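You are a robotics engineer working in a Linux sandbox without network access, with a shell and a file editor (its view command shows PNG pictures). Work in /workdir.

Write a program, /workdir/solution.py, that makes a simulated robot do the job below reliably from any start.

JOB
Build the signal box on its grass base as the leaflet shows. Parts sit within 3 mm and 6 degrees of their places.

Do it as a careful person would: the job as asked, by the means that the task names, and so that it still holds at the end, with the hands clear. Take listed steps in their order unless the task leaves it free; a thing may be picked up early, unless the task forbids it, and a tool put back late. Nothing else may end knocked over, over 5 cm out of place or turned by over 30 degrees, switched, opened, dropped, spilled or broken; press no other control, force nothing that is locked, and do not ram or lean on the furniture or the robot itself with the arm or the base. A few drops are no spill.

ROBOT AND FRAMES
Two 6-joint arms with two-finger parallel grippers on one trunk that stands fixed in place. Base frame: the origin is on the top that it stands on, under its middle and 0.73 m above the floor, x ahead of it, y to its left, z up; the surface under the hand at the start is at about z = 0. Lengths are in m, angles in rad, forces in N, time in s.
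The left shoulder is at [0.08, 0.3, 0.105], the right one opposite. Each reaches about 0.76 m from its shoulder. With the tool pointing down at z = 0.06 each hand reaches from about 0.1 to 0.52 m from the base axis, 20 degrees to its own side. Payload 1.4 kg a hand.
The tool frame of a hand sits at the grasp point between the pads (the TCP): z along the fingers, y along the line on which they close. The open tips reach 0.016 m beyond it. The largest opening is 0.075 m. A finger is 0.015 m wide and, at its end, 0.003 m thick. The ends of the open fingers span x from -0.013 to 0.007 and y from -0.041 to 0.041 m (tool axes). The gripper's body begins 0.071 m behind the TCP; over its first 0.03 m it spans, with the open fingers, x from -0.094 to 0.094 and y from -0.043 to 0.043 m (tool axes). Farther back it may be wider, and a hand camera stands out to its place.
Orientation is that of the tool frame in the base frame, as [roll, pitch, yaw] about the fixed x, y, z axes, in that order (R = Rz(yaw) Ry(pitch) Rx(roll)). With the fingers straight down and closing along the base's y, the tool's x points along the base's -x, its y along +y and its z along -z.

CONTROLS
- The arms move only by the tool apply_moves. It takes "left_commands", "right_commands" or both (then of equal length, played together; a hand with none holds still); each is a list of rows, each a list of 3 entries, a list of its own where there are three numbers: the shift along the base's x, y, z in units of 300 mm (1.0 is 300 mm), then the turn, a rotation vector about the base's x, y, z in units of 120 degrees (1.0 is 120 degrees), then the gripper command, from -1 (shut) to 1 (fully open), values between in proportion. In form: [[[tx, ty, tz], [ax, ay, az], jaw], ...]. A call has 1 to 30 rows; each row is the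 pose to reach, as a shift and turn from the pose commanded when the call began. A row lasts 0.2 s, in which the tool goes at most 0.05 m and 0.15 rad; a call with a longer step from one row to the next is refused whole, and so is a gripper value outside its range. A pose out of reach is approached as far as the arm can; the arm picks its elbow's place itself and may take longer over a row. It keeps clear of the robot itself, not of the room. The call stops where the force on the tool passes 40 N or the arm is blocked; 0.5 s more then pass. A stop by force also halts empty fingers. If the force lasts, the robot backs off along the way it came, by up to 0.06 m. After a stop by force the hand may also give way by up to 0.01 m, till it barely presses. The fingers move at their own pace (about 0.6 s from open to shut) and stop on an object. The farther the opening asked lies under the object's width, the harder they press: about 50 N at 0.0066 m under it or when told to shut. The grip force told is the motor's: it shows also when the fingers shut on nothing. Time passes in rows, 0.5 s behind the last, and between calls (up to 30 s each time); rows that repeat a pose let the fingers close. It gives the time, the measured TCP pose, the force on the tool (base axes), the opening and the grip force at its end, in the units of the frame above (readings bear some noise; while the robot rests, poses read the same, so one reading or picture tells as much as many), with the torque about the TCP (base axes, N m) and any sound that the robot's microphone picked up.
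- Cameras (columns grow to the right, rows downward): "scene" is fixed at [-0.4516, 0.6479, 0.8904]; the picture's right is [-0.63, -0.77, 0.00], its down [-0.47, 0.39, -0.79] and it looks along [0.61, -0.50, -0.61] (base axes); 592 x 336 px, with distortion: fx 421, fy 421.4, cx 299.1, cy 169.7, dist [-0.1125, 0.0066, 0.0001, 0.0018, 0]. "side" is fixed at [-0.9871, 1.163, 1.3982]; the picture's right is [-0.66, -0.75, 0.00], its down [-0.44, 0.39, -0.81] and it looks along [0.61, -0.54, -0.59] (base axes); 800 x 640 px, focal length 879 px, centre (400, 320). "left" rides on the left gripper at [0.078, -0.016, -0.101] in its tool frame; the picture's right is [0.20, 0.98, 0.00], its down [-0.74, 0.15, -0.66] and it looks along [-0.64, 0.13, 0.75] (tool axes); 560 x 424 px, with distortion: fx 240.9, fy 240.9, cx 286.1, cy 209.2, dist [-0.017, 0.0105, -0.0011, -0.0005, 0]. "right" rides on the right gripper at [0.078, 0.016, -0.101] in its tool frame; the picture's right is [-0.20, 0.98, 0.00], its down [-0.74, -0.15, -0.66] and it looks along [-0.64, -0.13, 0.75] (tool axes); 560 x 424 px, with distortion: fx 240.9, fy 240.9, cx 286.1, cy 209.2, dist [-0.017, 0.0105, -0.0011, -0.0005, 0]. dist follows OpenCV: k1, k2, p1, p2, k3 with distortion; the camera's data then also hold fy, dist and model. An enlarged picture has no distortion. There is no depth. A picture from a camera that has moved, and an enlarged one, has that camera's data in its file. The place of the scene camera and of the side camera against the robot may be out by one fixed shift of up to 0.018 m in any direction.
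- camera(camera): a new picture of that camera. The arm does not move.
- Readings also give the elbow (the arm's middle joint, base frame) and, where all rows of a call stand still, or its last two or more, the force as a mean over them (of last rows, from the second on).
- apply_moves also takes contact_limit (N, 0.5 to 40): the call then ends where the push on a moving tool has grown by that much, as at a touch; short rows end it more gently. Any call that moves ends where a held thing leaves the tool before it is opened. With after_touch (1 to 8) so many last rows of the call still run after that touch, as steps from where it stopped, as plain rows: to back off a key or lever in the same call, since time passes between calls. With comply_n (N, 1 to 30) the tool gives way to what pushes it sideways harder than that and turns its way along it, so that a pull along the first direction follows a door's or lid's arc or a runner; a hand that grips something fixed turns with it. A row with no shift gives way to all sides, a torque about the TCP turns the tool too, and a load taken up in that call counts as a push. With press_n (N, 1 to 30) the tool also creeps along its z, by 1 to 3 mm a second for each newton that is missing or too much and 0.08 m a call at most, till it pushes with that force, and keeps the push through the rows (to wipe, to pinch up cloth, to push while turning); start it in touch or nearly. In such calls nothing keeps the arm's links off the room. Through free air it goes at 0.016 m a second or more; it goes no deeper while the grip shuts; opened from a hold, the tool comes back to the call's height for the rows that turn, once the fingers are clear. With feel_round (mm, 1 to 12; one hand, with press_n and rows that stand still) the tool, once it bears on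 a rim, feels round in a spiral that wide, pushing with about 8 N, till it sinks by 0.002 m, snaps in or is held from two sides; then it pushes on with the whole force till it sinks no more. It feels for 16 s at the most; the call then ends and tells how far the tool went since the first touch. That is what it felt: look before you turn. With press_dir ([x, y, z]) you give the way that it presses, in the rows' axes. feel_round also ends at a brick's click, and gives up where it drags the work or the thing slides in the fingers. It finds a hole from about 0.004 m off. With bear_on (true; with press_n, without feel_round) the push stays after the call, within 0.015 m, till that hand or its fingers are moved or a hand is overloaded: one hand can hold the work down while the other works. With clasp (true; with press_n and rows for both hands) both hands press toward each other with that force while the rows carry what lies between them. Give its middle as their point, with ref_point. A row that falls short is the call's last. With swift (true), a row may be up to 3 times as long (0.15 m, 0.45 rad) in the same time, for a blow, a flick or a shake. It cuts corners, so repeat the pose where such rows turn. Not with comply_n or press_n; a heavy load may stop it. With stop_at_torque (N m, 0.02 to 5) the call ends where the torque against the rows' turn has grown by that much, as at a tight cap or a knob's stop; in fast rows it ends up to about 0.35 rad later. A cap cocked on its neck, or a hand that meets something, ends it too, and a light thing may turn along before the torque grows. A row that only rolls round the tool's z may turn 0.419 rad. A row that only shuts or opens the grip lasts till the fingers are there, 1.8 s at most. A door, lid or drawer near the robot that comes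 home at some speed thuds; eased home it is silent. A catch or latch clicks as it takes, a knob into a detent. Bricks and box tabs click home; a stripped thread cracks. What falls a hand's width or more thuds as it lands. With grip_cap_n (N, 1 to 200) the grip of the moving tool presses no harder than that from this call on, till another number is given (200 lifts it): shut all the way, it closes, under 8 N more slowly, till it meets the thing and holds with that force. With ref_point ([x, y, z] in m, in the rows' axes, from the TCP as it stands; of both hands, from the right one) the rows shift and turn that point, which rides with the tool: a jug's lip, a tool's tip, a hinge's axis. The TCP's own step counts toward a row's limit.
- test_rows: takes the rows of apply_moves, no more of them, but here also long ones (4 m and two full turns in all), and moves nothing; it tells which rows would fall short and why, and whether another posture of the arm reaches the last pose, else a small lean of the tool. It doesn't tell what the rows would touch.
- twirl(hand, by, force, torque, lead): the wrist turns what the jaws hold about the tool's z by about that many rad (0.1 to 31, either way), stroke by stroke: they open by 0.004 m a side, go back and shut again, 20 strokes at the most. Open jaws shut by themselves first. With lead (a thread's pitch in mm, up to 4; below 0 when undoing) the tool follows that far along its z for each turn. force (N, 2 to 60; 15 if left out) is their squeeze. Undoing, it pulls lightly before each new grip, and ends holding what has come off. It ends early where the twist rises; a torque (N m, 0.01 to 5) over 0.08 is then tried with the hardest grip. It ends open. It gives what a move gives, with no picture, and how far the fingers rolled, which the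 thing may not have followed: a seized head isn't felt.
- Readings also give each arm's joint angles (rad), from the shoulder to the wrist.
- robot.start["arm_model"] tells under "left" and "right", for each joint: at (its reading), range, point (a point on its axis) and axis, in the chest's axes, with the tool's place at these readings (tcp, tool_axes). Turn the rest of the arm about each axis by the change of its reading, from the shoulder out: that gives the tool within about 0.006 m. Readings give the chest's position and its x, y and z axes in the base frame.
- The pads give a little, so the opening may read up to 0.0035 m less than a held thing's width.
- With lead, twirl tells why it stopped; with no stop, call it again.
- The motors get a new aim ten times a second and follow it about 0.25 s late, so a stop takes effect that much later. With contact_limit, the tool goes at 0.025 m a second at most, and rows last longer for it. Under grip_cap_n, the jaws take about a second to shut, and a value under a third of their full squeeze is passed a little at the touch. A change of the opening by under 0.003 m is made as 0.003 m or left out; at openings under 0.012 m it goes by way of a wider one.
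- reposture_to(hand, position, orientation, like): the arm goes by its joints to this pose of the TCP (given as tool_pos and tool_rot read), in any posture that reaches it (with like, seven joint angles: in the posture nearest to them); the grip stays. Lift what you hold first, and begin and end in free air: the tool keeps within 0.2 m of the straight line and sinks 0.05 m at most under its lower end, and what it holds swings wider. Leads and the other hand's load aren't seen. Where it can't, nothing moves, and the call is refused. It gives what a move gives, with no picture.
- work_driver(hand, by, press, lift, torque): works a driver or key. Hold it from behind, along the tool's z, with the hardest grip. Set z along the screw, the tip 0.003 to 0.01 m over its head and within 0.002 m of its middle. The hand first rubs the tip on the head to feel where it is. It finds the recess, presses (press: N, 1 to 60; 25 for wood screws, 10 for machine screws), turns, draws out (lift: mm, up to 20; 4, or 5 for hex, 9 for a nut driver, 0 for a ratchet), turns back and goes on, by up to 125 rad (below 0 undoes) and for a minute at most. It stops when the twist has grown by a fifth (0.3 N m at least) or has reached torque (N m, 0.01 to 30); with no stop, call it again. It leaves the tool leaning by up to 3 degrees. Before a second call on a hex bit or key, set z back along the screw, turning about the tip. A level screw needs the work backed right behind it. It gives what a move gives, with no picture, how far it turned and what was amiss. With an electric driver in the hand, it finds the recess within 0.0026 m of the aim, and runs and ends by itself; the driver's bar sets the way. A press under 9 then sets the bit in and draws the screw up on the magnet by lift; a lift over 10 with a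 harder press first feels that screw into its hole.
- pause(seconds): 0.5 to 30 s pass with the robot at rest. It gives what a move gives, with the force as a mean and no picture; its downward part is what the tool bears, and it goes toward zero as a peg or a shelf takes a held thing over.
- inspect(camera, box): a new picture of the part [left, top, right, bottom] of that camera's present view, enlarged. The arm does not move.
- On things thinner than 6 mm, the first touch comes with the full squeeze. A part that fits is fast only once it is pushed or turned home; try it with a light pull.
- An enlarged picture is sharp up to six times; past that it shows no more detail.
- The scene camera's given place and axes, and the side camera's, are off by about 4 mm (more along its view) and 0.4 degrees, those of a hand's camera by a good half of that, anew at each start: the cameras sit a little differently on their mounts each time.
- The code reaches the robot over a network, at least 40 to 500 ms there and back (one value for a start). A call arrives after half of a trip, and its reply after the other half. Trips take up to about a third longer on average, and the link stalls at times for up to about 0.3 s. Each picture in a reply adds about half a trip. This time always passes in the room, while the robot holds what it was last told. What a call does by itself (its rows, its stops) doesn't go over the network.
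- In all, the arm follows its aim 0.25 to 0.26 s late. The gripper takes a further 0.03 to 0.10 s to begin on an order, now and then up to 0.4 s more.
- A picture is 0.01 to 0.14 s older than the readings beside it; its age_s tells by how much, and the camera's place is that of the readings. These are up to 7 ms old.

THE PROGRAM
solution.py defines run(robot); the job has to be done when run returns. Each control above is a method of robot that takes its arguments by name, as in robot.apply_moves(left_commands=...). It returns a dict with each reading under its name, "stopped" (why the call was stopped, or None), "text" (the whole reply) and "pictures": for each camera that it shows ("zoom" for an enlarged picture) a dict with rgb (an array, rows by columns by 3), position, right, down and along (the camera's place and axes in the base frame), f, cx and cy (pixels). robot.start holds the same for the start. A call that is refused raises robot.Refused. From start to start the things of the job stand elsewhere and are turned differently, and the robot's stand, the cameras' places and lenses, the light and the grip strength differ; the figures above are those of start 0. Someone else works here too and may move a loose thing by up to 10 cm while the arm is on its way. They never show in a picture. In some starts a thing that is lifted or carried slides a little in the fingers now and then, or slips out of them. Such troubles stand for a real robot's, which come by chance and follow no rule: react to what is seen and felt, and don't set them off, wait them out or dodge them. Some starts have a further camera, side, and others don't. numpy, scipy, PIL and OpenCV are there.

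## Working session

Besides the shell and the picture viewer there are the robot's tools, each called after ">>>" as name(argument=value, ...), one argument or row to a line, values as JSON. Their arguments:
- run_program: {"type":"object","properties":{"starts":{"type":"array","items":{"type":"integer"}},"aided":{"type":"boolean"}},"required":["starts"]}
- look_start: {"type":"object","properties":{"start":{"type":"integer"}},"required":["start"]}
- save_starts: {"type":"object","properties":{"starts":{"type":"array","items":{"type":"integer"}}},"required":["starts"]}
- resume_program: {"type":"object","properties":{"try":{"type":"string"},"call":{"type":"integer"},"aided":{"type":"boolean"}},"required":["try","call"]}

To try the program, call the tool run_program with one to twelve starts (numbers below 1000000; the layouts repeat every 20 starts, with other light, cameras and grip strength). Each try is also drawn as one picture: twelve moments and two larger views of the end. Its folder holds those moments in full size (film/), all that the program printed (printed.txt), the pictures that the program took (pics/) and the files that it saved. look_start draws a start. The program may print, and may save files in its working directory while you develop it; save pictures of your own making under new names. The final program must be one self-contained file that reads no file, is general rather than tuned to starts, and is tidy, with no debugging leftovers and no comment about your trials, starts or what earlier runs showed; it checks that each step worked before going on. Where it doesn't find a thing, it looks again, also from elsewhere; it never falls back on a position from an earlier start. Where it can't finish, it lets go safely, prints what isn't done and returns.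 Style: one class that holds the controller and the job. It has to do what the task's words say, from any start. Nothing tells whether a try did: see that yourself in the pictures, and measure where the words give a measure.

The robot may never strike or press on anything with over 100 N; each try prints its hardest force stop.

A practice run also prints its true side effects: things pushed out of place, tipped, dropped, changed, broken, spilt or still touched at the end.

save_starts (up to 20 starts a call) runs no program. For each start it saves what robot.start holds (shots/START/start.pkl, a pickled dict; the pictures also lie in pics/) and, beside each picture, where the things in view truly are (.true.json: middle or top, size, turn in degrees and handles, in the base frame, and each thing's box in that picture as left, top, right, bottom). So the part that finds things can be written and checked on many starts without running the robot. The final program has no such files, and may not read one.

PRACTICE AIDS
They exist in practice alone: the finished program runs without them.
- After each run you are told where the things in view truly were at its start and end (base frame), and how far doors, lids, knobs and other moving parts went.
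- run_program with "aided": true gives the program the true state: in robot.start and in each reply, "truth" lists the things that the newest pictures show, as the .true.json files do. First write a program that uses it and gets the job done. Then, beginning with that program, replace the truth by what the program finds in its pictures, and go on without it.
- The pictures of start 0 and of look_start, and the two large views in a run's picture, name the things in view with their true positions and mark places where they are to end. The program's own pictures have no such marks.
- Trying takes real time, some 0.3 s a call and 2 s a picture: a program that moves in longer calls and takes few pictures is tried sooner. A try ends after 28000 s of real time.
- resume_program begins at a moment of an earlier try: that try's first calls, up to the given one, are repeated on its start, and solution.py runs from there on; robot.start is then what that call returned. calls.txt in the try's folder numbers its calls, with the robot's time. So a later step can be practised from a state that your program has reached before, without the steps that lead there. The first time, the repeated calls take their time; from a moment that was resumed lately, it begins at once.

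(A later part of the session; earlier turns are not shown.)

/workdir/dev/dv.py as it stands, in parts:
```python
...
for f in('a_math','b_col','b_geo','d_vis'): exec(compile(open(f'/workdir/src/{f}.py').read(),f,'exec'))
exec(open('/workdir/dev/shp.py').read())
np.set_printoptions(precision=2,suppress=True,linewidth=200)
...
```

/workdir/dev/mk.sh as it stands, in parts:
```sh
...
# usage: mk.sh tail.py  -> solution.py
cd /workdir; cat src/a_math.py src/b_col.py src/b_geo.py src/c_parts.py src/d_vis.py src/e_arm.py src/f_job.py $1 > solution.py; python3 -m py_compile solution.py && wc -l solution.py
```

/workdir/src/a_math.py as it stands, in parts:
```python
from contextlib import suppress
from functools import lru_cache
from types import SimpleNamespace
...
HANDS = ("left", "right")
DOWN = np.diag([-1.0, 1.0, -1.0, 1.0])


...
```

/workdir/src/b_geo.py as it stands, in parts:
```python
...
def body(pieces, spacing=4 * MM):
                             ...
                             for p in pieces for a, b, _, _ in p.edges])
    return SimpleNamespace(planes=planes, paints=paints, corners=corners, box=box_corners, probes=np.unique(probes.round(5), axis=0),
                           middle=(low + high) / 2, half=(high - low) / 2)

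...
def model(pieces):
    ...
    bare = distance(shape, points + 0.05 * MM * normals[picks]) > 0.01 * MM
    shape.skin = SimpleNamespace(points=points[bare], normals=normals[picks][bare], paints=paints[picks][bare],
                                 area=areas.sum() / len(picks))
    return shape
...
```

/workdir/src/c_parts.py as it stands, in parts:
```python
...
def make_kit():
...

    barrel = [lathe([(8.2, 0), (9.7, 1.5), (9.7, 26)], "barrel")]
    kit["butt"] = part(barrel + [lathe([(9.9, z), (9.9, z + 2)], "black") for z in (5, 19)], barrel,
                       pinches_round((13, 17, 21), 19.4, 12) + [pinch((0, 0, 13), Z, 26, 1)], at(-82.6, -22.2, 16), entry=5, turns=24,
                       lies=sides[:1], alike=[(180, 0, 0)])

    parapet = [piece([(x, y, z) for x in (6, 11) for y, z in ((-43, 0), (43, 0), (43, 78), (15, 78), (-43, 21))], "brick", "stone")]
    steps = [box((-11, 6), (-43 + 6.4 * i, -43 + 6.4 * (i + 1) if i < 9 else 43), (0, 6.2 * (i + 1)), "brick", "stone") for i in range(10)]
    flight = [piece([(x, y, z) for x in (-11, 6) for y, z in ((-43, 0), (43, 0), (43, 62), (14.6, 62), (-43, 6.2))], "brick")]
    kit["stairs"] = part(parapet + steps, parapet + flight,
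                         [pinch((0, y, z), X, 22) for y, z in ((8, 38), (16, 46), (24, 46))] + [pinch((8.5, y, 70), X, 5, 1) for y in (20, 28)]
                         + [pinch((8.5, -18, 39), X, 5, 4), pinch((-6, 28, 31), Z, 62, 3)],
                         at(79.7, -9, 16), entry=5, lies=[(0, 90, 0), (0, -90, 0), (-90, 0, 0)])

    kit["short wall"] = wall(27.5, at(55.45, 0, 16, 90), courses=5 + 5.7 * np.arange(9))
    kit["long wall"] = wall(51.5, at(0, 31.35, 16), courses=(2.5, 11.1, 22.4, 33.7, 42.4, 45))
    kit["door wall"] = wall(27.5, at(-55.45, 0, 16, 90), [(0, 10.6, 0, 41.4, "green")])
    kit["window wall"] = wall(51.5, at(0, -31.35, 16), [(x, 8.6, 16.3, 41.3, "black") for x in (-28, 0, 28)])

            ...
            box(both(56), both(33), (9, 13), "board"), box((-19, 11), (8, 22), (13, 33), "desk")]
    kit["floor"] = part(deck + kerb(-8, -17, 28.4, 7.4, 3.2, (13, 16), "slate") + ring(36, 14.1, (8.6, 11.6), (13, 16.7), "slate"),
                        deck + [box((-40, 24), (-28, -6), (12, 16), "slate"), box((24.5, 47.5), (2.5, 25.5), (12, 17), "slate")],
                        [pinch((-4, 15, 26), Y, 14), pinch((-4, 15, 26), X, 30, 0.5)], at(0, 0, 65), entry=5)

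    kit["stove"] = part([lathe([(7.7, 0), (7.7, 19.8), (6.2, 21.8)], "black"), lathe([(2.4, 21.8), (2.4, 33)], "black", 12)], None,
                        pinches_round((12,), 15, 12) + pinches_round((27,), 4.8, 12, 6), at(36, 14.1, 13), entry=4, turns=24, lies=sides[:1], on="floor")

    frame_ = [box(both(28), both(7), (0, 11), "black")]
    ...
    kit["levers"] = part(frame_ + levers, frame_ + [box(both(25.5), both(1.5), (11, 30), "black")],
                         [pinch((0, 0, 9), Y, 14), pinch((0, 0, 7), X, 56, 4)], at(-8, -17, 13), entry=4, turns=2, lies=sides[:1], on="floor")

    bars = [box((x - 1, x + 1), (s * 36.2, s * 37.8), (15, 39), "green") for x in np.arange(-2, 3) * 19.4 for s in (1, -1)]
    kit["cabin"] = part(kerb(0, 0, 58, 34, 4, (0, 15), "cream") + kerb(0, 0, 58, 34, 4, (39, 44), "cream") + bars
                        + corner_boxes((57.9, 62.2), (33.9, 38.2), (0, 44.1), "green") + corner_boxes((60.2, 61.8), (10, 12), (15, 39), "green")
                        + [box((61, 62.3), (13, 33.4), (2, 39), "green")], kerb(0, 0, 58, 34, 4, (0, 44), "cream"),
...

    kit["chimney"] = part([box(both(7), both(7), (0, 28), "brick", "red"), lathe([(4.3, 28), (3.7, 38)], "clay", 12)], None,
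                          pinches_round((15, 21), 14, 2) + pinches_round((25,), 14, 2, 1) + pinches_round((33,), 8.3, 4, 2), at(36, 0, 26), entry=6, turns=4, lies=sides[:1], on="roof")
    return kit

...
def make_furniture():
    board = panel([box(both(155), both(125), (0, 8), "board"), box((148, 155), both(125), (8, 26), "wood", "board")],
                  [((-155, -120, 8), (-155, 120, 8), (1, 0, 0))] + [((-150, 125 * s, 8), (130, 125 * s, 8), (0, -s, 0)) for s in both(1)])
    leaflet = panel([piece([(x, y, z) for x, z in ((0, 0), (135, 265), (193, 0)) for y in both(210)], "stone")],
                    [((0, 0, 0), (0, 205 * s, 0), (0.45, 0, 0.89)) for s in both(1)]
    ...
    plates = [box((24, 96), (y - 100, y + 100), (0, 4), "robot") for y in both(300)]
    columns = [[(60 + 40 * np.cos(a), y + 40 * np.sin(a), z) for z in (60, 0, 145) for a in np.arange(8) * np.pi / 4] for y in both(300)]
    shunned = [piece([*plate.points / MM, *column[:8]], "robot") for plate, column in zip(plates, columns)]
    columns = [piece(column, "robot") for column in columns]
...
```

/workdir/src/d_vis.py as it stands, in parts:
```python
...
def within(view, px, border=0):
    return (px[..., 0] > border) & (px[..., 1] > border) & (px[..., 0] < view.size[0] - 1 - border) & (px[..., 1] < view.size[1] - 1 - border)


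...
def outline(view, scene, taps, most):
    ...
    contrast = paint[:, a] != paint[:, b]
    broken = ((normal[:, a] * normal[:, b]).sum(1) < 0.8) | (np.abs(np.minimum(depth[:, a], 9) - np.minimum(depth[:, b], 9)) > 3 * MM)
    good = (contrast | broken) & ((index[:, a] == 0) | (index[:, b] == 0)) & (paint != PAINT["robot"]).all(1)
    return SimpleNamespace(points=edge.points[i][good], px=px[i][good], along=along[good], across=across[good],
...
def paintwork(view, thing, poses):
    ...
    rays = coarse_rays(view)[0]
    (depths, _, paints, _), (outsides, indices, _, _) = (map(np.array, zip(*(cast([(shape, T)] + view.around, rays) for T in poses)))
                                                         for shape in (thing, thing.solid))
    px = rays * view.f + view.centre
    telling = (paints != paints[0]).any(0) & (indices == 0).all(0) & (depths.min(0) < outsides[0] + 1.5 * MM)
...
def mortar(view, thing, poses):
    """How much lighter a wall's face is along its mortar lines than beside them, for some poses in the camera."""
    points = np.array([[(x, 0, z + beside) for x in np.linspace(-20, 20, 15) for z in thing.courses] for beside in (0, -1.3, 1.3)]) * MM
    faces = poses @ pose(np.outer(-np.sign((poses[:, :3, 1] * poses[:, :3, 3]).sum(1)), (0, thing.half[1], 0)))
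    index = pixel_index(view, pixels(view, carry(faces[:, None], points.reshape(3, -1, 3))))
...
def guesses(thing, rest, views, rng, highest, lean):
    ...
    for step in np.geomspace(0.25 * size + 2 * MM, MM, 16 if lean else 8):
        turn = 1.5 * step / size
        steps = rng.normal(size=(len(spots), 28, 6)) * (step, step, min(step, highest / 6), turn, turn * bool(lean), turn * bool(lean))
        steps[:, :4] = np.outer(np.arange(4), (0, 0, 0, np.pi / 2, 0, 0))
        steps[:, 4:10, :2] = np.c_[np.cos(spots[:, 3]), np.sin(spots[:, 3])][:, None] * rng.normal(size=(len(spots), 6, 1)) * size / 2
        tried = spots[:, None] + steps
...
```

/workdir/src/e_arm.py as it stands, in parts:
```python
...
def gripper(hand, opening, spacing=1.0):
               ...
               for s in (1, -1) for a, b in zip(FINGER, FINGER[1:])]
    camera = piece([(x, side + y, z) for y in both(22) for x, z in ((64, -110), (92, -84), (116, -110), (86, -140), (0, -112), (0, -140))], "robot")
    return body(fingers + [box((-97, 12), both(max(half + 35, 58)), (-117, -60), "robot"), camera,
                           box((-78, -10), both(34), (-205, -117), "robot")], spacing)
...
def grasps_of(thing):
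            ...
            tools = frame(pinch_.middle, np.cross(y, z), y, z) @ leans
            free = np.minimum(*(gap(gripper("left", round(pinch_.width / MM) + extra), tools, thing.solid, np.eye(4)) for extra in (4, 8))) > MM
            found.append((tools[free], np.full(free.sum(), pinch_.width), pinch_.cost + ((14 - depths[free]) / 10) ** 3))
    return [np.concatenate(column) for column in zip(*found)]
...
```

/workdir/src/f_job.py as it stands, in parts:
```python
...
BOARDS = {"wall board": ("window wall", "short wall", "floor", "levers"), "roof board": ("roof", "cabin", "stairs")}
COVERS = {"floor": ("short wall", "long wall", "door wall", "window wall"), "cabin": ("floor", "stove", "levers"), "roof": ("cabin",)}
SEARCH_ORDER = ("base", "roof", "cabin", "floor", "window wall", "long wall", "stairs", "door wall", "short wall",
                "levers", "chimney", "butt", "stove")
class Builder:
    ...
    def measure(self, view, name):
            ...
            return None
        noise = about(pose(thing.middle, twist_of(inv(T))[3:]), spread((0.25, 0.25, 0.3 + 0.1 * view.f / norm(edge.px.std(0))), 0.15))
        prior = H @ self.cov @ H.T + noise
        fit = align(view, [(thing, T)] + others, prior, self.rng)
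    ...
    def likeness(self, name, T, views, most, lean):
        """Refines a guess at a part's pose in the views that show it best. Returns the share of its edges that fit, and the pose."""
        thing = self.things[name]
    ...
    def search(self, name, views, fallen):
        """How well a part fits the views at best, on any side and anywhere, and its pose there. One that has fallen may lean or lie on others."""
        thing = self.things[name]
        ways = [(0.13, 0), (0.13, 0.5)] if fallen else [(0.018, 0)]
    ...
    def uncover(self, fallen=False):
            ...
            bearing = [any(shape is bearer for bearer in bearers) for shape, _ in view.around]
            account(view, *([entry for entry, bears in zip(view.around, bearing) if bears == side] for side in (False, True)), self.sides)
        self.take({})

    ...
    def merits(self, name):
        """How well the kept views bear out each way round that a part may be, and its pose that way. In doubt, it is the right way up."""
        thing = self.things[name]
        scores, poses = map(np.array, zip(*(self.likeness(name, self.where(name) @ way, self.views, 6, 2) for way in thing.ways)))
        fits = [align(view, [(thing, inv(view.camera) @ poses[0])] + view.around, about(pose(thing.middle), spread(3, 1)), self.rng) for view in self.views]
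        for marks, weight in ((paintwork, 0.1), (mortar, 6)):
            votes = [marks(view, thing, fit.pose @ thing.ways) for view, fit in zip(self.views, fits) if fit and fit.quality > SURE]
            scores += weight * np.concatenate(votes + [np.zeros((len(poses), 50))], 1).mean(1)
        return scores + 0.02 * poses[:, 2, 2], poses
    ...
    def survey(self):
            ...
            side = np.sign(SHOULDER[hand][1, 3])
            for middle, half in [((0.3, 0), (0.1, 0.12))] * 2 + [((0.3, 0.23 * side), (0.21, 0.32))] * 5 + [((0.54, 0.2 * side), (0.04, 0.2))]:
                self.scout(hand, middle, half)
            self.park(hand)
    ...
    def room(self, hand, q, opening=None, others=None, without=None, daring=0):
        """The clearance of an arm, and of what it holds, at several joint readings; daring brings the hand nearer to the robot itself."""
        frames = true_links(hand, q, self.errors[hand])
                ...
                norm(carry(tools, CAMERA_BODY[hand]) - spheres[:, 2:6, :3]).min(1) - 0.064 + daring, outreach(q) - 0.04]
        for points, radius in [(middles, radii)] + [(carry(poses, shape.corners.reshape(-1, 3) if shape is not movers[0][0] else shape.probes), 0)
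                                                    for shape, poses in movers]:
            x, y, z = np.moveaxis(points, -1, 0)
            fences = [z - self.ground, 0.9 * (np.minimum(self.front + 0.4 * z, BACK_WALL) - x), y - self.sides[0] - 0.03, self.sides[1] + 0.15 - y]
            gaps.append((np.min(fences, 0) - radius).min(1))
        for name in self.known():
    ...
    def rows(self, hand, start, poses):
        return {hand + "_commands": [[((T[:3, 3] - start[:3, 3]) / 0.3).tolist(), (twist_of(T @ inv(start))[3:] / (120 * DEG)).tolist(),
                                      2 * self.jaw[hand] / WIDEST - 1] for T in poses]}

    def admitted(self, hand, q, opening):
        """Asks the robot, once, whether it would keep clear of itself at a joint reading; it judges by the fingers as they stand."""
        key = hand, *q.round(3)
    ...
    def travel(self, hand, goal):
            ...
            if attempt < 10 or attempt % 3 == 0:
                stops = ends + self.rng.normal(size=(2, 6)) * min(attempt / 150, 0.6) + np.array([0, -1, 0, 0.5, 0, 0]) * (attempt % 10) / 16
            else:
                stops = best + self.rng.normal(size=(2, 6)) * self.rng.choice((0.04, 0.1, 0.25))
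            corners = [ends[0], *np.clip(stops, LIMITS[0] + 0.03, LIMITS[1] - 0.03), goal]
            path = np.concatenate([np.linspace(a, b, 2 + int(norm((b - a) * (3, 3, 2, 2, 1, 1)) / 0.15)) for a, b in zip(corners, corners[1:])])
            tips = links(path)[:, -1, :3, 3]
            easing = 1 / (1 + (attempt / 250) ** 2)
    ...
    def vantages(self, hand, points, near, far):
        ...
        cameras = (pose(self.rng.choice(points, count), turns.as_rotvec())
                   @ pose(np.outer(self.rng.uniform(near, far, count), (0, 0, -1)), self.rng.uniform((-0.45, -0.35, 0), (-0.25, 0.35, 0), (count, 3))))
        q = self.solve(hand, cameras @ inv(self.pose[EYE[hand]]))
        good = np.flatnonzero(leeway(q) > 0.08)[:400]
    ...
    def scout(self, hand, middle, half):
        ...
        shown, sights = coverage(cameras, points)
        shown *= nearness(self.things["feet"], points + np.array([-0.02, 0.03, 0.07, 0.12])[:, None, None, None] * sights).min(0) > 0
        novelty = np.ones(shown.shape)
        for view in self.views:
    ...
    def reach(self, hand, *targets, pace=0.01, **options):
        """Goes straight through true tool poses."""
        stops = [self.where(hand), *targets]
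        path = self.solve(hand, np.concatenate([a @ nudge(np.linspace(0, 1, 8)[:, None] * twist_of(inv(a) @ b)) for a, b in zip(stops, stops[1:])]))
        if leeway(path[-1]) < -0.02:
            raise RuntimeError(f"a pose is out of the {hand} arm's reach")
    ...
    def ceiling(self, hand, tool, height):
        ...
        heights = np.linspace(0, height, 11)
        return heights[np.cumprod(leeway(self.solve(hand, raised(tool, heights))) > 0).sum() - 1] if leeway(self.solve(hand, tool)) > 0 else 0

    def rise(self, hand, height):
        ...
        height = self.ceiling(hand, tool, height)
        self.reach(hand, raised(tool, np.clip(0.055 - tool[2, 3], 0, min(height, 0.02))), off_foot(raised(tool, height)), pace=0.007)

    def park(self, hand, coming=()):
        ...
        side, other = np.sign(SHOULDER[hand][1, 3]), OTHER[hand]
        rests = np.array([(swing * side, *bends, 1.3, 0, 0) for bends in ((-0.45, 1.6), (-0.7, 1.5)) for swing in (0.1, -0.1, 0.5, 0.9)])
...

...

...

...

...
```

```bash
cd /workdir; cat > /tmp/tidy.py <<'E'
import sys; sys.path.insert(0,'/workdir/dev')
from ed import *
sub('src/a_math.py',[('DOWN = np.diag([-1.0, 1.0, -1.0, 1.0])\n',''),
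('from contextlib import suppress\n','''"""Builds the signal box on its grass base.

The hand cameras find each part by its shape and paint. A Kalman filter joins what they see with a model of the soft
arms, so that a part is guided into its seat by sight and touch. Each step is checked, and done again if it has failed.
"""

from contextlib import suppress
''')])
sub('src/b_geo.py',[('''    return SimpleNamespace(planes=planes, paints=paints, corners=corners, box=box_corners, probes=np.unique(probes.round(5), axis=0),
                           middle=(low + high) / 2, half=(high - low) / 2)''','''    return SimpleNamespace(planes=planes, paints=paints, corners=corners, box=box_corners,
                           probes=np.unique(probes.round(5), axis=0), middle=(low + high) / 2, half=(high - low) / 2)'''),
('''paints=paints[picks][bare],
                                 area=areas.sum() / len(picks))''','paints=paints[picks][bare])')])
between('src/c_parts.py','    barrel = [lathe(','    kit["short wall"]','''    barrel = [lathe([(8.2, 0), (9.7, 1.5), (9.7, 26)], "barrel")]
    kit["butt"] = part(barrel + [lathe([(9.9, z), (9.9, z + 2)], "black") for z in (5, 19)], barrel,
                       pinches_round((13, 17, 21), 19.4, 12) + [pinch((0, 0, 13), Z, 26, 1)],
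                       at(-82.6, -22.2, 16), entry=5, turns=24, lies=sides[:1], alike=[(180, 0, 0)])

    parapet = [piece([(x, y, z) for x in (6, 11) for y, z in ((-43, 0), (43, 0), (43, 78), (15, 78), (-43, 21))],
                     "brick", "stone")]
    steps = [box((-11, 6), (-43 + 6.4 * i, -43 + 6.4 * (i + 1) if i < 9 else 43), (0, 6.2 * (i + 1)), "brick", "stone")
             for i in range(10)]
    flight = [piece([(x, y, z) for x in (-11, 6) for y, z in ((-43, 0), (43, 0), (43, 62), (14.6, 62), (-43, 6.2))], "brick")]
    kit["stairs"] = part(parapet + steps, parapet + flight,
                         [pinch((0, y, z), X, 22) for y, z in ((8, 38), (16, 46), (24, 46))]
                         + [pinch((8.5, y, 70), X, 5, 1) for y in (20, 28)]
                         + [pinch((8.5, -18, 39), X, 5, 4), pinch((-6, 28, 31), Z, 62, 3)],
                         at(79.7, -9, 16), entry=5, lies=[(0, 90, 0), (0, -90, 0), (-90, 0, 0)])

''')
sub('src/c_parts.py',[
('''    kit["floor"] = part(deck + kerb(-8, -17, 28.4, 7.4, 3.2, (13, 16), "slate") + ring(36, 14.1, (8.6, 11.6), (13, 16.7), "slate"),
''','''    sockets = kerb(-8, -17, 28.4, 7.4, 3.2, (13, 16), "slate") + ring(36, 14.1, (8.6, 11.6), (13, 16.7), "slate")
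    kit["floor"] = part(deck + sockets,
'''),
('''    kit["stove"] = part([lathe([(7.7, 0), (7.7, 19.8), (6.2, 21.8)], "black"), lathe([(2.4, 21.8), (2.4, 33)], "black", 12)], None,
                        pinches_round((12,), 15, 12) + pinches_round((27,), 4.8, 12, 6), at(36, 14.1, 13), entry=4, turns=24, lies=sides[:1], on="floor")
''','''    stove = [lathe([(7.7, 0), (7.7, 19.8), (6.2, 21.8)], "black"), lathe([(2.4, 21.8), (2.4, 33)], "black", 12)]
    kit["stove"] = part(stove, None, pinches_round((12,), 15, 12) + pinches_round((27,), 4.8, 12, 6),
                        at(36, 14.1, 13), entry=4, turns=24, lies=sides[:1], on="floor")
'''),
('''pinch((0, 0, 7), X, 56, 4)], at(-8, -17, 13), entry=4''','''pinch((0, 0, 7), X, 56, 4)],
                         at(-8, -17, 13), entry=4'''),
('''"green") + corner_boxes((60.2, 61.8)''','''"green")
                        + corner_boxes((60.2, 61.8)'''),
('''    kit["chimney"] = part([box(both(7), both(7), (0, 28), "brick", "red"), lathe([(4.3, 28), (3.7, 38)], "clay", 12)], None,
                          pinches_round((15, 21), 14, 2) + pinches_round((25,), 14, 2, 1) + pinches_round((33,), 8.3, 4, 2), at(36, 0, 26), entry=6, turns=4, lies=sides[:1], on="roof")
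''','''    stack = [box(both(7), both(7), (0, 28), "brick", "red"), lathe([(4.3, 28), (3.7, 38)], "clay", 12)]
    kit["chimney"] = part(stack, None,
                          pinches_round((15, 21), 14, 2) + pinches_round((25,), 14, 2, 1) + pinches_round((33,), 8.3, 4, 2),
                          at(36, 0, 26), entry=6, turns=4, lies=sides[:1], on="roof")
'''),
('''(1, 0, 0))] + [((-150, 125 * s, 8)''','''(1, 0, 0))]
                  + [((-150, 125 * s, 8)'''),
('''for a in np.arange(8) * np.pi / 4] for y in both(300)]''','''for a in np.arange(8) * np.pi / 4]
               for y in both(300)]'''),
])
sub('src/d_vis.py',[
('''    return (px[..., 0] > border) & (px[..., 1] > border) & (px[..., 0] < view.size[0] - 1 - border) & (px[..., 1] < view.size[1] - 1 - border)
''','''    column, row, (right, bottom) = px[..., 0], px[..., 1], view.size - 1 - border
    return (column > border) & (row > border) & (column < right) & (row < bottom)
'''),
('''    broken = ((normal[:, a] * normal[:, b]).sum(1) < 0.8) | (np.abs(np.minimum(depth[:, a], 9) - np.minimum(depth[:, b], 9)) > 3 * MM)
''','''    drop = np.abs(np.minimum(depth[:, a], 9) - np.minimum(depth[:, b], 9))
    broken = ((normal[:, a] * normal[:, b]).sum(1) < 0.8) | (drop > 3 * MM)
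'''),
('''    (depths, _, paints, _), (outsides, indices, _, _) = (map(np.array, zip(*(cast([(shape, T)] + view.around, rays) for T in poses)))
                                                         for shape in (thing, thing.solid))
''','''    (depths, _, paints, _), (outsides, indices, _, _) = (
        map(np.array, zip(*(cast([(shape, T)] + view.around, rays) for T in poses))) for shape in (thing, thing.solid))
'''),
('''for z in thing.courses] for beside in''','''for z in thing.courses]
                       for beside in'''),
('''        turn = 1.5 * step / size
        steps = rng.normal(size=(len(spots), 28, 6)) * (step, step, min(step, highest / 6), turn, turn * bool(lean), turn * bool(lean))
''','''        turn = 1.5 * step / size
        tilt, heading = turn * bool(lean), np.c_[np.cos(spots[:, 3]), np.sin(spots[:, 3])]
        steps = rng.normal(size=(len(spots), 28, 6)) * (step, step, min(step, highest / 6), turn, tilt, tilt)
'''),
('''np.c_[np.cos(spots[:, 3]), np.sin(spots[:, 3])][:, None] * rng''','''heading[:, None] * rng'''),
])
sub('src/e_arm.py',[
('''for y in both(22) for x, z in ((64''','''for y in both(22)
                    for x, z in ((64'''),
('''thing.solid, np.eye(4)) for extra in (4, 8))) > MM''','''thing.solid, np.eye(4))
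                                for extra in (4, 8))) > MM'''),
])
sub('src/f_job.py',[
('''"window wall"), "cabin": ("floor", "stove", "levers"), "roof"''','''"window wall"),
          "cabin": ("floor", "stove", "levers"), "roof"'''),
('''        noise = about(pose(thing.middle, twist_of(inv(T))[3:]), spread((0.25, 0.25, 0.3 + 0.1 * view.f / norm(edge.px.std(0))), 0.15))
''','''        in_depth = 0.3 + 0.1 * view.f / norm(edge.px.std(0))
        noise = about(pose(thing.middle, twist_of(inv(T))[3:]), spread((0.25, 0.25, in_depth), 0.15))
'''),
('"""Refines a guess at a part\'s pose in the views that show it best. Returns the share of its edges that fit, and the pose."""',
 '"""Refines a part\'s guessed pose in the views that show it best. Returns the share of edges that fit, and the pose."""'),
('"""How well a part fits the views at best, on any side and anywhere, and its pose there. One that has fallen may lean or lie on others."""',
 '"""How well a part fits the views at best, on any side and anywhere, and its pose there.\n        One that has fallen may lean or lie on others."""'),
('''            account(view, *([entry for entry, bears in zip(view.around, bearing) if bears == side] for side in (False, True)), self.sides)
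''','''            hides, bears = ([entry for entry, kind in zip(view.around, bearing) if kind == side] for side in (False, True))
            account(view, hides, bears, self.sides)
'''),
('"""How well the kept views bear out each way round that a part may be, and its pose that way. In doubt, it is the right way up."""',
 '"""How well the kept views bear out each way round that a part may be, and its pose that way; upright wins a tie."""'),
('''        fits = [align(view, [(thing, inv(view.camera) @ poses[0])] + view.around, about(pose(thing.middle), spread(3, 1)), self.rng) for view in self.views]
        for marks, weight in ((paintwork, 0.1), (mortar, 6)):
            votes = [marks(view, thing, fit.pose @ thing.ways) for view, fit in zip(self.views, fits) if fit and fit.quality > SURE]
''','''        prior = about(pose(thing.middle), spread(3, 1))
        fits = [(view, align(view, [(thing, inv(view.camera) @ poses[0])] + view.around, prior, self.rng)) for view in self.views]
        for marks, weight in ((paintwork, 0.1), (mortar, 6)):
            votes = [marks(view, thing, fit.pose @ thing.ways) for view, fit in fits if fit and fit.quality > SURE]
'''),
('''            for middle, half in [((0.3, 0), (0.1, 0.12))] * 2 + [((0.3, 0.23 * side), (0.21, 0.32))] * 5 + [((0.54, 0.2 * side), (0.04, 0.2))]:
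''','''            centre, flank, rear = ((0.3, 0), (0.1, 0.12)), ((0.3, 0.23 * side), (0.21, 0.32)), ((0.54, 0.2 * side), (0.04, 0.2))
            for middle, half in [centre] * 2 + [flank] * 5 + [rear]:
'''),
('"""The clearance of an arm, and of what it holds, at several joint readings; daring brings the hand nearer to the robot itself."""',
 '"""The clearance of an arm and its load at several joint readings; daring lets the hand nearer to the robot itself."""'),
('''        for points, radius in [(middles, radii)] + [(carry(poses, shape.corners.reshape(-1, 3) if shape is not movers[0][0] else shape.probes), 0)
                                                    for shape, poses in movers]:
            x, y, z = np.moveaxis(points, -1, 0)
            fences = [z - self.ground, 0.9 * (np.minimum(self.front + 0.4 * z, BACK_WALL) - x), y - self.sides[0] - 0.03, self.sides[1] + 0.15 - y]
''','''        outposts = [(middles, radii), (carry(tools, movers[0][0].probes), 0)]
        outposts += [(carry(poses, shape.corners.reshape(-1, 3)), 0) for shape, poses in movers[1:]]
        for points, radius in outposts:
            x, y, z = np.moveaxis(points, -1, 0)
            fences = [z - self.ground, 0.9 * (np.minimum(self.front + 0.4 * z, BACK_WALL) - x),
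                      y - self.sides[0] - 0.03, self.sides[1] + 0.15 - y]
'''),
('''        return {hand + "_commands": [[((T[:3, 3] - start[:3, 3]) / 0.3).tolist(), (twist_of(T @ inv(start))[3:] / (120 * DEG)).tolist(),
                                      2 * self.jaw[hand] / WIDEST - 1] for T in poses]}
''','''        jaw = 2 * self.jaw[hand] / WIDEST - 1
        steps = [((T[:3, 3] - start[:3, 3]) / 0.3, twist_of(T @ inv(start))[3:] / (120 * DEG)) for T in poses]
        return {hand + "_commands": [[shift.tolist(), turn.tolist(), jaw] for shift, turn in steps]}
'''),
('"""Asks the robot, once, whether it would keep clear of itself at a joint reading; it judges by the fingers as they stand."""',
 '"""Asks the robot, once, if it would keep clear of itself at a joint reading; it judges by the fingers as they are."""'),
('''                stops = ends + self.rng.normal(size=(2, 6)) * min(attempt / 150, 0.6) + np.array([0, -1, 0, 0.5, 0, 0]) * (attempt % 10) / 16
''','''                upward = np.array([0, -1, 0, 0.5, 0, 0]) * (attempt % 10) / 16
                stops = ends + self.rng.normal(size=(2, 6)) * min(attempt / 150, 0.6) + upward
'''),
('''(3, 3, 2, 2, 1, 1)) / 0.15)) for a, b in''','''(3, 3, 2, 2, 1, 1)) / 0.15))
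                                   for a, b in'''),
('''(0, 0, -1)), self.rng.uniform((-0.45''','''(0, 0, -1)),
                          self.rng.uniform((-0.45'''),
('''        shown *= nearness(self.things["feet"], points + np.array([-0.02, 0.03, 0.07, 0.12])[:, None, None, None] * sights).min(0) > 0
''','''        lines_of_sight = points + np.array([-0.02, 0.03, 0.07, 0.12])[:, None, None, None] * sights
        shown *= nearness(self.things["feet"], lines_of_sight).min(0) > 0
'''),
('''        stops = [self.where(hand), *targets]
        path = self.solve(hand, np.concatenate([a @ nudge(np.linspace(0, 1, 8)[:, None] * twist_of(inv(a) @ b)) for a, b in zip(stops, stops[1:])]))
''','''        stops, shares = [self.where(hand), *targets], np.linspace(0, 1, 8)[:, None]
        path = self.solve(hand, np.concatenate([a @ nudge(shares * twist_of(inv(a) @ b)) for a, b in zip(stops, stops[1:])]))
'''),
('''        return heights[np.cumprod(leeway(self.solve(hand, raised(tool, heights))) > 0).sum() - 1] if leeway(self.solve(hand, tool)) > 0 else 0
''','''        reached = np.cumprod(leeway(self.solve(hand, raised(tool, heights))) > 0).sum()
        return heights[max(reached - 1, 0)]
'''),
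('''        self.reach(hand, raised(tool, np.clip(0.055 - tool[2, 3], 0, min(height, 0.02))), off_foot(raised(tool, height)), pace=0.007)
''','''        straight_up = np.clip(0.055 - tool[2, 3], 0, min(height, 0.02))
        self.reach(hand, raised(tool, straight_up), off_foot(raised(tool, height)), pace=0.007)
'''),
('''(-0.7, 1.5)) for swing in''','''(-0.7, 1.5))
                          for swing in'''),
('''        poses = level_poses(self.rng.uniform((0.15, -0.4, 0, -np.pi), (0.47, 0.4, 0, np.pi), (count, 4))) @ self.rng.choice(rests, count)
        on = {board: (np.abs(carry(inv(self.where(board)) @ poses, thing.box)[..., :2]) < self.things[board].half[:2] - 0.015).all((1, 2))
              for board in ("wall board", "roof board")}
''','''        places = level_poses(self.rng.uniform((0.15, -0.4, 0, -np.pi), (0.47, 0.4, 0, np.pi), (count, 4)))
        poses = places @ self.rng.choice(rests, count)
        corners = {board: carry(inv(self.where(board)) @ poses, thing.box)[..., :2] for board in BOARDS}
        on = {board: (np.abs(corners[board]) < self.things[board].half[:2] - 0.015).all((1, 2)) for board in BOARDS}
'''),
('''        cost[i] = np.where(above, (np.arccos(-flat[i, 2, 2].clip(-1)) / 0.6) ** 2 + (np.maximum(0.25 - slack, 0) / 0.15) ** 2, np.inf)
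''','''        lean = np.arccos(-flat[i, 2, 2].clip(-1))
        cost[i] = np.where(above, (lean / 0.6) ** 2 + (np.maximum(0.25 - slack, 0) / 0.15) ** 2, np.inf)
'''),
('''(4, 4, 4, 1e4)).sum((1, 2))) for by, tool''','''(4, 4, 4, 1e4)).sum((1, 2)))
                   for by, tool'''),
('"""A part\'s grasps, widths, costs and skews. After a setback others come first; near a foot, narrow ones shifted away from it."""',
 '"""A part\'s grasps, widths, costs and skews.\n        After a setback others come first; near a foot, narrow ones that are shifted away from it."""'),
('''            picks = costs if source is None else costs + self.strain(hand, starts, self.headroom(name, source)) + self.qualms(hand, starts)
''','''            picks = costs
            if source is not None:
                picks = costs + self.strain(hand, starts, self.headroom(name, source)) + self.qualms(hand, starts)
'''),
('''                options += [(row[goal], hand, g, goal) for goal in np.argsort(row)[:4 if source is not None else 40] if row[goal] < np.inf]
''','''                easiest = np.argsort(row)[:40 if source is None else 4]
                options += [(row[goal], hand, g, goal) for goal in easiest if row[goal] < np.inf]
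'''),
('''skew=skews[g], width=widths[g],
                                           straddle=straddle, release=release, goal=goal, spot=None, meeting=None)''','''skew=skews[g],
                                           width=widths[g], straddle=straddle, release=release, goal=goal, spot=None, meeting=None)'''),
('"""The next move on the best way to a part\'s seat: straight there, to a spot where it is taken anew, or to the other hand."""',
 '"""The next move on the best way to a part\'s seat: straight there, to a spot for a new grasp, or to the other hand."""'),
('"""Betters a plan by one that sets the part down first. Likely spots are tried first, then any; even a poor one is a fresh start."""',
 '"""Betters a plan by one that sets the part down on the way.\n        Likely spots are tried first, then any; even a poor one is a fresh start."""'),
('''        onward, lying = np.full(len(spots), 15.0), spots[:, 2, 2] < 0.5
        for hand in HANDS:
            seating = costs + self.strain(hand, self.seats(name) @ tools[:, None], self.headroom(name, self.seats(name)[0])).min(1)
''','''        onward, lying, seats = np.full(len(spots), 15.0), spots[:, 2, 2] < 0.5, self.seats(name)
        for hand in HANDS:
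            seating = costs + self.strain(hand, seats @ tools[:, None], self.headroom(name, seats[0])).min(1)
'''),
('"""About what it would cost to seat a part from another pose; if it lies there, it may be stood on an upright spot first."""',
 '"""About what it would cost to seat a part from another pose; if it lies there, it may be stood up first."""'),
('''skew=0, width=widths[g], straddle=opening''','''skew=0, width=widths[g],
                                         straddle=opening'''),
('''            firsts = ([SimpleNamespace(cost=0, hand=giver, grasp=inv(self.pose[name]), width=self.width[giver])] if holder in HANDS
                      else self.choices(name, giver, self.where(name)[None], STRADDLE, None))
''','''            if holder in HANDS:
                firsts = [SimpleNamespace(cost=0, hand=giver, grasp=inv(self.pose[name]), width=self.width[giver])]
            else:
                firsts = self.choices(name, giver, self.where(name)[None], STRADDLE, None)
'''),
('''(8000, 3)), Rotation.random''','''(8000, 3)),
                     Rotation.random'''),
('''            if all(self.room(hand, q[hand][i], others=self.arm_balls(OTHER[hand], q[OTHER[hand]][i, 0])[:14]).min() > 0.01 for hand in HANDS):
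''','''            arms = {hand: self.arm_balls(hand, q[hand][i, 0])[:14] for hand in HANDS}
            if all(self.room(hand, q[hand][i], others=arms[OTHER[hand]]).min() > 0.01 for hand in HANDS):
'''),
('''        scene = [(self.things[n].solid, self.where(n)) for n in self.known() if n != name] + [(gripper(hand, round(self.width[hand] / MM)), tools[1])]
''','''        scene = [(self.things[n].solid, self.where(n)) for n in self.known() if n != name]
        scene.append((gripper(hand, round(self.width[hand] / MM)), tools[1]))
'''),
('''            depth = cast([(shape, inv(camera) @ T) for shape, T in scene], seen[:, :2] / seen[:, 2:])[0]
            shown = (depth > seen[:, 2] - 2 * MM) & (coverage(camera, points)[0] > 0) & ~blocked(carry(inv(camera), worker[1, :14, :3]), worker[1, :14, 3], seen[:, :2] / seen[:, 2:])
''','''            rays = seen[:, :2] / seen[:, 2:]
            depth = cast([(shape, inv(camera) @ T) for shape, T in scene], rays)[0]
            behind_arm = blocked(carry(inv(camera), worker[1, :14, :3]), worker[1, :14, 3], rays)
            shown = (depth > seen[:, 2] - 2 * MM) & (coverage(camera, points)[0] > 0) & ~behind_arm
'''),
('''            if self.reach(hand, raised(goal, max(height - 0.015, -3 * MM)) @ inv(self.pose[name]), pace=0.002, contact_limit=force) or height < 0.012:
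''','''            tool = raised(goal, max(height - 0.015, -3 * MM)) @ inv(self.pose[name])
            if self.reach(hand, tool, pace=0.002, contact_limit=force) or height < 0.012:
'''),
('''            if centred and self.above(name, goal()) < (min((2.2 + 0.5 * attempt) * MM, entry - 1.5 * MM) if entry else (4.5 + 1.5 * attempt) * MM):
''','''            highest = min((2.2 + 0.5 * attempt) * MM, entry - 1.5 * MM) if entry else (4.5 + 1.5 * attempt) * MM
            if centred and self.above(name, goal()) < highest:
'''),
('''        miss = [twist_of(inv(seat) @ self.where(name)) for seat in self.seats(name)]
        return any(norm(m[:3] * (1, 1, 0.8)) < 2.5 * MM and norm(m[3:5 if self.things[name].round else 6]) < 4.5 * DEG for m in miss)
''','''        misses = np.array([twist_of(inv(seat) @ self.where(name)) for seat in self.seats(name)])
        shifts, turns = misses[:, :3] * (1, 1, 0.8), misses[:, 3:] * (1, 1, not self.things[name].round)
        return any((norm(shifts) < 2.5 * MM) & (norm(turns) < 4.5 * DEG))
'''),
])
E
python3 /tmp/tidy.py 2>&1 | tail -3; dev/mk.sh dev/plain.py; awk 'length>130 {print FNR": "length": "$0}' solution.py; cat dev/lib.py; cat dev/rm.py
```

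```text
1896 solution.py
1526: 131:                                            width=widths[g], straddle=straddle, release=release, goal=goal, spot=None, meeting=None)
import pickle,sys,os,json,time,glob
SRC=[f for f in ('a_math','b_col','b_geo','c_parts','d_vis','e_arm','f_job') if os.path.exists(f'/workdir/src/{f}.py')]
for f in SRC: exec(compile(open(f'/workdir/src/{f}.py').read(),f'/workdir/src/{f}.py','exec'))
np.set_printoptions(precision=2,suppress=True,linewidth=200)
def toolof(r,h):
    T=pose(r[h+'_tool_pos']); T[:3,:3]=Rotation.from_euler('xyz',r[h+'_tool_rot']).as_matrix(); return T
def sheet(ims,cols,name='a'):
    ims=list(ims); ims+=[np.zeros_like(ims[0])]*(-len(ims)%cols)
    cv2.imwrite(f'/workdir/pics/{name}.png',np.vstack([np.hstack(ims[i:i+cols]) for i in range(0,len(ims),cols)])[...,::-1])
NAMES={'signal box base':'base','brick staircase':'stairs','window wall':'window wall','long plain wall':'long wall','door wall':'door wall','short plain wall':'short wall','cabin floor':'floor','lever frame':'levers','iron stove':'stove','glazed cabin':'cabin','slate roof':'roof','brick chimney':'chimney','water butt':'butt','signal box roof board':'rboard','signal box wall board':'wboard'}
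def rec(run):
    R=pickle.load(open(glob.glob(f'/workdir/runs/{run}*/rec.pkl')[0],'rb'))
    for n,k,r in R['log']:
        for p in (r.get('pictures') or {}).values():
            if p['rgb'].ndim<3: p['rgb']=cv2.imdecode(p['rgb'],1)[...,::-1].copy()
    return R
def true_of(t):
    """middle, yaw, tilt -> pose (upright things only are exact)"""
    T=pose(turn=(0,0,t['yaw']*DEG))@pose(turn=(t['tilt']*DEG,0,0)); T[:3,3]=np.array(t['centre'])-T[:3,2]*t['size'][2]/2
    return T@at(yaw=90) if 'board' in t['name'] else T
def truths(R):
    tr={}
    for r in [R['start']]+[r for n,k,r in R['log']]:
        for t in r.get('truth',[]):
            if t['name'] in NAMES: tr[NAMES[t['name']]]=t
    return tr
def err(thing,T,t):
    """middle error mm, yaw error deg, tilt error"""
    d=(T[:3,3]+T[:3,2]*t['size'][2]/2-t['centre'])*1000; tilt=np.degrees(np.arccos(np.clip(T[2,2],-1,1)))
    if t['tilt']>30: return np.r_[d,0,tilt-t['tilt']]
    p=360/len(thing.twins[:24]); yaw=np.degrees(np.arctan2(T[1,0],T[0,0]))-t['yaw']-90*('board' in t['name'])
    return np.r_[d,0 if thing.round else (yaw+p/2)%p-p/2,tilt-t['tilt']]
class Stub:
    def __init__(s,start): s.start=start
    def camera(s,camera): return s.reply
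def replay(run):
    R=rec(run); st=Stub(R['start']); b=Builder(st)
    for n,k,r in R['log']:
        if n=='apply_moves': b.take(r)
        if n=='camera': st.reply=r; b.views.append(b.snap(k['camera']))
    return b,truths(R)
RUNS='010_start21 010_start26 011_start20 011_start23 011_start25 011_start29 011_start32 011_start33 011_start35'.split()
# replay measurements: rm.py run ckcall lastcall [draw calls...]
from ck import *
from rp import draw
run,c0,c1=sys.argv[1],int(sys.argv[2]),int(sys.argv[3]); b,tr=restore(run,c0); R=rec(run); off=int(os.environ.get('OFF',0)); ims=[]; show=list(map(int,sys.argv[4:]))
A=align; last={}
def align(view,scene,prior,rng):
    f=A(view,scene,prior,rng); last.setdefault('fits',[]).append(None if f is None else '%.2f/%d'%(f.quality,f.edge.contrast.sum())); return f
import lib; lib.align=align
for h in HANDS:
    if b.load(h): b.loosen(b.load(h),.04*b.doubt(b.load(h)))
for i in range(c0,c1):
    n,k,r=R['log'][i-off]
    for t in r.get('truth',[]):
        if t['name'] in NAMES: tr[NAMES[t['name']]]=t
    if n=='apply_moves': b.take(r); continue
    if n=="test_rows": continue
    h=k['camera']; b.robot.camera=b.robot.inspect=lambda **k:r
    v=b.snap(h,k.get('box')); print(i+1,h,k.get('box'),'q',b.q[h]); before=b.scene(v)
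    for name in filter(b.kit.__contains__,b.known()):
        last.clear(); T0=b.relate(EYE[h],name)[0]; L=b.loosen; lo=[]; b.loosen=lambda *a:(lo.append(1),L(*a)); t=b.measure(v,name); b.loosen=L
        if last:
            d=twist_of(inv(T0)@b.relate(EYE[h],name)[0]); e=[(carry(inv(b.where('base'))@b.where(x),b.kit[x].middle[None])[0]-(inv(true_of(tr['base']))@np.r_[tr[x]['centre'],1])[:3])*1000 for x in map(b.load,HANDS) if x]
            print('   ',name,t,last['fits'],'step',(d[:3]*1000).round(1),np.degrees(d[3:]).round(1),'LOOSE'*len(lo),'held err',*np.round(e,1))
    if i+1 in show: ims+=[cv2.resize(draw(b,v,[(s.solid,T) for s,T in sc if hasattr(s,'solid')]),(640,484)) for sc in (before,b.scene(v))]
if ims: sheet(ims,2)
```

```bash
cd /workdir; python3 - <<'E'
import sys; sys.path.insert(0,'/workdir/dev')
from ed import *
sub('src/f_job.py',[('''grasp=tools[g], skew=skews[g],
                                           width=widths[g], straddle=straddle, release=release, goal=goal, spot=None, meeting=None)''','''grasp=tools[g], skew=skews[g],
                                           width=widths[g], straddle=straddle, release=release, goal=goal,
                                           spot=None, meeting=None)''')])
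sub('dev/lib.py',[("for f in SRC: exec(compile(open(f'/workdir/src/{f}.py').read(),f'/workdir/src/{f}.py','exec'))","SD=os.environ.get('SD','/workdir/src')\nfor f in SRC: exec(compile(open(f'{SD}/{f}.py').read(),f'{SD}/{f}.py','exec'))")])
E
cat > dev/t81.py <<'E'
# same inputs through two versions of the sources: prints digests
from ck import *
from rp import Replay,Done
import hashlib
def dig(*a): return hashlib.md5(b''.join(np.round(np.asarray(x,float),7).tobytes() for x in a)).hexdigest()[:8]
def state(b): return dig(b.cov,*[b.pose[k] for k in b.pose],*b.errors.values(),b.rng.random())
run='042_start249'
r=Replay(run); b=Builder(r); sent=[]
g=Replay.__getattr__
def spy(s,name):
    f=g(s,name)
    def call(**k):
        if name=='apply_moves': sent.append(dig(*[np.r_[x[0],x[1],x[2]] for h in HANDS for x in k.get(h+'_commands',[])]))
        return f(**k)
    return call
Replay.__getattr__=spy
try: b.survey()
except Done as e: print('done',e)
print('survey',r.i,state(b),hashlib.md5(''.join(sent).encode()).hexdigest()[:8],b.lost); 
b.lost.add('roof'); b.uncover(); print(dig(*b.merits('roof'))); b.uncover(True); print(dig(*b.search('butt',b.views[:4],True)))
del r,b
for run in ('040_start221','042_start252','039_start227'):
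    cks=sorted(int(f.split('ck')[-1][:-4]) for f in glob.glob(f'/workdir/runs/{run}/ck*.pkl'))
    for c in cks[1::4]:
        b,tr=restore(run,c)
        if b.lost: continue
        name=b.undone[0]; out=[]
        try:
            p=b.plan(name); out.append(dig(p.cost,p.grasp)); out.append(dig(b.spots(name))); out.append([int(b.seated(n)) for n in list(b.kit)[1:]])
            if b.load(p.hand) and p.meeting is None: b.station(p.hand,name,b.aim(name,p))
            b.rise(p.hand,0.04); b.park(p.hand); out.append(dig(*b.robot.T.values()))
            if c==cks[5]: out.append(dig(b.passing(name).cost))
        except RuntimeError as e: out.append(str(e))
        print(run,c,name,*out,state(b),flush=True)
E
cd dev; (time SD=/tmp/src_before_wrap timeout 560 python3 t81.py > /tmp/old.txt 2>&1) 2>&1 | grep real; tail -30 /tmp/old.txt
```

```text
real	2m42.884s
survey 59 0258f525 1fd6a7f1 set()
2121d099
8f5ca0dc
040_start221 82 butt 8709ae4e 6e6504d2 [0, 0, 0, 0, 0, 0, 0, 0, 0, 0, 0, 0] 5410a3c6 9afdfec1
040_start221 274 short wall 69adc6c3 4e5f77bf [1, 1, 0, 0, 0, 0, 0, 0, 0, 0, 0, 0] e110daad 73c82437 833b762d
040_start221 347 door wall 472a8b69 1e3aade2 [1, 1, 1, 1, 0, 0, 0, 0, 0, 0, 0, 0] 6ed6ceed 63b9474f
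040_start221 431 window wall 869f2797 81b0fa16 [1, 1, 1, 1, 1, 0, 0, 0, 0, 0, 0, 0] the window wall has slipped out of the fingers b413d535
040_start221 490 stove no way to take the stove to its place c95b4c95
040_start221 1410 stove no way to take the stove to its place 968394c4
040_start221 1912 stove 144deda9 306f02dc [1, 1, 1, 1, 1, 1, 1, 0, 0, 0, 0, 0] the stove has slipped out of the fingers 13f23aca
040_start221 1975 cabin 6b79299d c451b0f8 [1, 1, 1, 1, 1, 1, 1, 1, 1, 0, 0, 0] the cabin has slipped out of the fingers 66811675
040_start221 2037 roof 839b84c9 da04c7f5 [1, 1, 1, 1, 1, 1, 1, 1, 1, 1, 0, 0] d1525bed 591b892d
040_start221 2111 roof 1977d7bb da04c7f5 [1, 1, 1, 1, 1, 1, 1, 1, 1, 1, 0, 0] f831b65c 28444417
040_start221 2161 chimney 140fcadd 7dd3b2ef [1, 1, 1, 1, 1, 1, 1, 1, 1, 1, 1, 0] the chimney has slipped out of the fingers e2eec6be
042_start252 98 butt ee8478a2 8f80f521 [0, 0, 0, 0, 0, 0, 0, 0, 0, 0, 0, 0] d171ea35 a4584771
042_start252 147 butt c2f73e86 df8b9904 [0, 0, 0, 0, 0, 0, 0, 0, 0, 0, 0, 0] 82aed1c1 73c82437 097e1781
042_start252 209 butt 0d62aab1 f492e609 [0, 0, 0, 0, 0, 0, 0, 0, 0, 0, 0, 0] d5094d81 4b377742
042_start252 259 butt 9b4512ea 4e6bc700 [0, 0, 0, 0, 0, 0, 0, 0, 0, 0, 0, 0] the butt has slipped out of the fingers 9f95a03b
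042_start252 325 short wall c7006714 642baba6 [1, 1, 0, 0, 0, 0, 0, 0, 0, 0, 0, 0] the short wall has slipped out of the fingers b9e24099
042_start252 395 door wall b2a56356 cd994baa [1, 1, 1, 1, 0, 0, 0, 0, 0, 0, 0, 0] the door wall has slipped out of the fingers ebc5d7c3
042_start252 466 floor 61af9409 07aec597 [1, 1, 1, 1, 1, 1, 0, 0, 0, 0, 0, 0] the floor has slipped out of the fingers c2c81898
042_start252 553 levers dfd64088 9d70dcef [1, 1, 1, 1, 1, 1, 1, 1, 0, 0, 0, 0] the levers has slipped out of the fingers 1551bb77
042_start252 644 roof b7a1d9f7 e3b75dcf [1, 1, 1, 1, 1, 1, 1, 1, 1, 1, 0, 0] the roof has slipped out of the fingers aad66830
039_start227 147 butt 30d1e800 ee649cdb [0, 0, 0, 0, 0, 0, 0, 0, 0, 0, 0, 0] 17ee86ad 92536647
039_start227 783 butt 05f6eeb5 ee649cdb [0, 0, 0, 0, 0, 0, 0, 0, 0, 0, 0, 0] 7edf2d21 73c82437 0f8dbd56
039_start227 1369 short wall 6d60480e 6e95459b [1, 1, 0, 0, 0, 0, 0, 0, 0, 0, 0, 0] 4cd3453b 624d398f
039_start227 1438 door wall d91a3dde 9db15bf7 [1, 1, 1, 1, 0, 0, 0, 0, 0, 0, 0, 0] 354f2348 5f6fe086
039_start227 1511 floor b8720aae 08dddc05 [1, 1, 1, 1, 1, 1, 0, 0, 0, 0, 0, 0] 612d6cc9 3ea2f8e4
039_start227 1577 levers a13b6776 f66a821d [1, 1, 1, 1, 1, 1, 1, 1, 0, 0, 0, 0] e2966bd6 9874802d
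039_start227 1654 roof 62c0ab9a 64146a27 [1, 1, 1, 1, 1, 1, 1, 1, 1, 1, 0, 0] 977f0eea 2ebe4895
```

```bash
cd /workdir/dev; timeout 560 python3 t81.py > /tmp/new.txt 2>&1; diff /tmp/old.txt /tmp/new.txt && echo SAME; cd ..; dev/mk.sh dev/plain.py; tail -25 solution.py
```

```text
SAME
1897 solution.py
        if name := self.load(hand):
            with suppress(RuntimeError, self.robot.Refused):
                self.reach(hand, raised(self.where(hand), -self.where(hand)[2, 3]), pace=0.005, contact_limit=5)
            self.attach(name, None)
            self.set_jaw(hand, self.width[hand] + RELEASE[0])
            self.rise(hand, 0.06)

    def build(self):
        try:
            while self.undone:
                self.fit()
                self.undone.pop(0)
        except Exception as trouble:
            print(f"Not done ({trouble}). Not in place: {', '.join(self.undone)}.")
        for hand in HANDS:
            with suppress(RuntimeError, self.robot.Refused):
                self.recover()
            with suppress(RuntimeError, self.robot.Refused):
                if self.load(hand):
                    self.let_go(hand)
                self.park(hand)


def run(robot):
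    Builder(robot).build()
```

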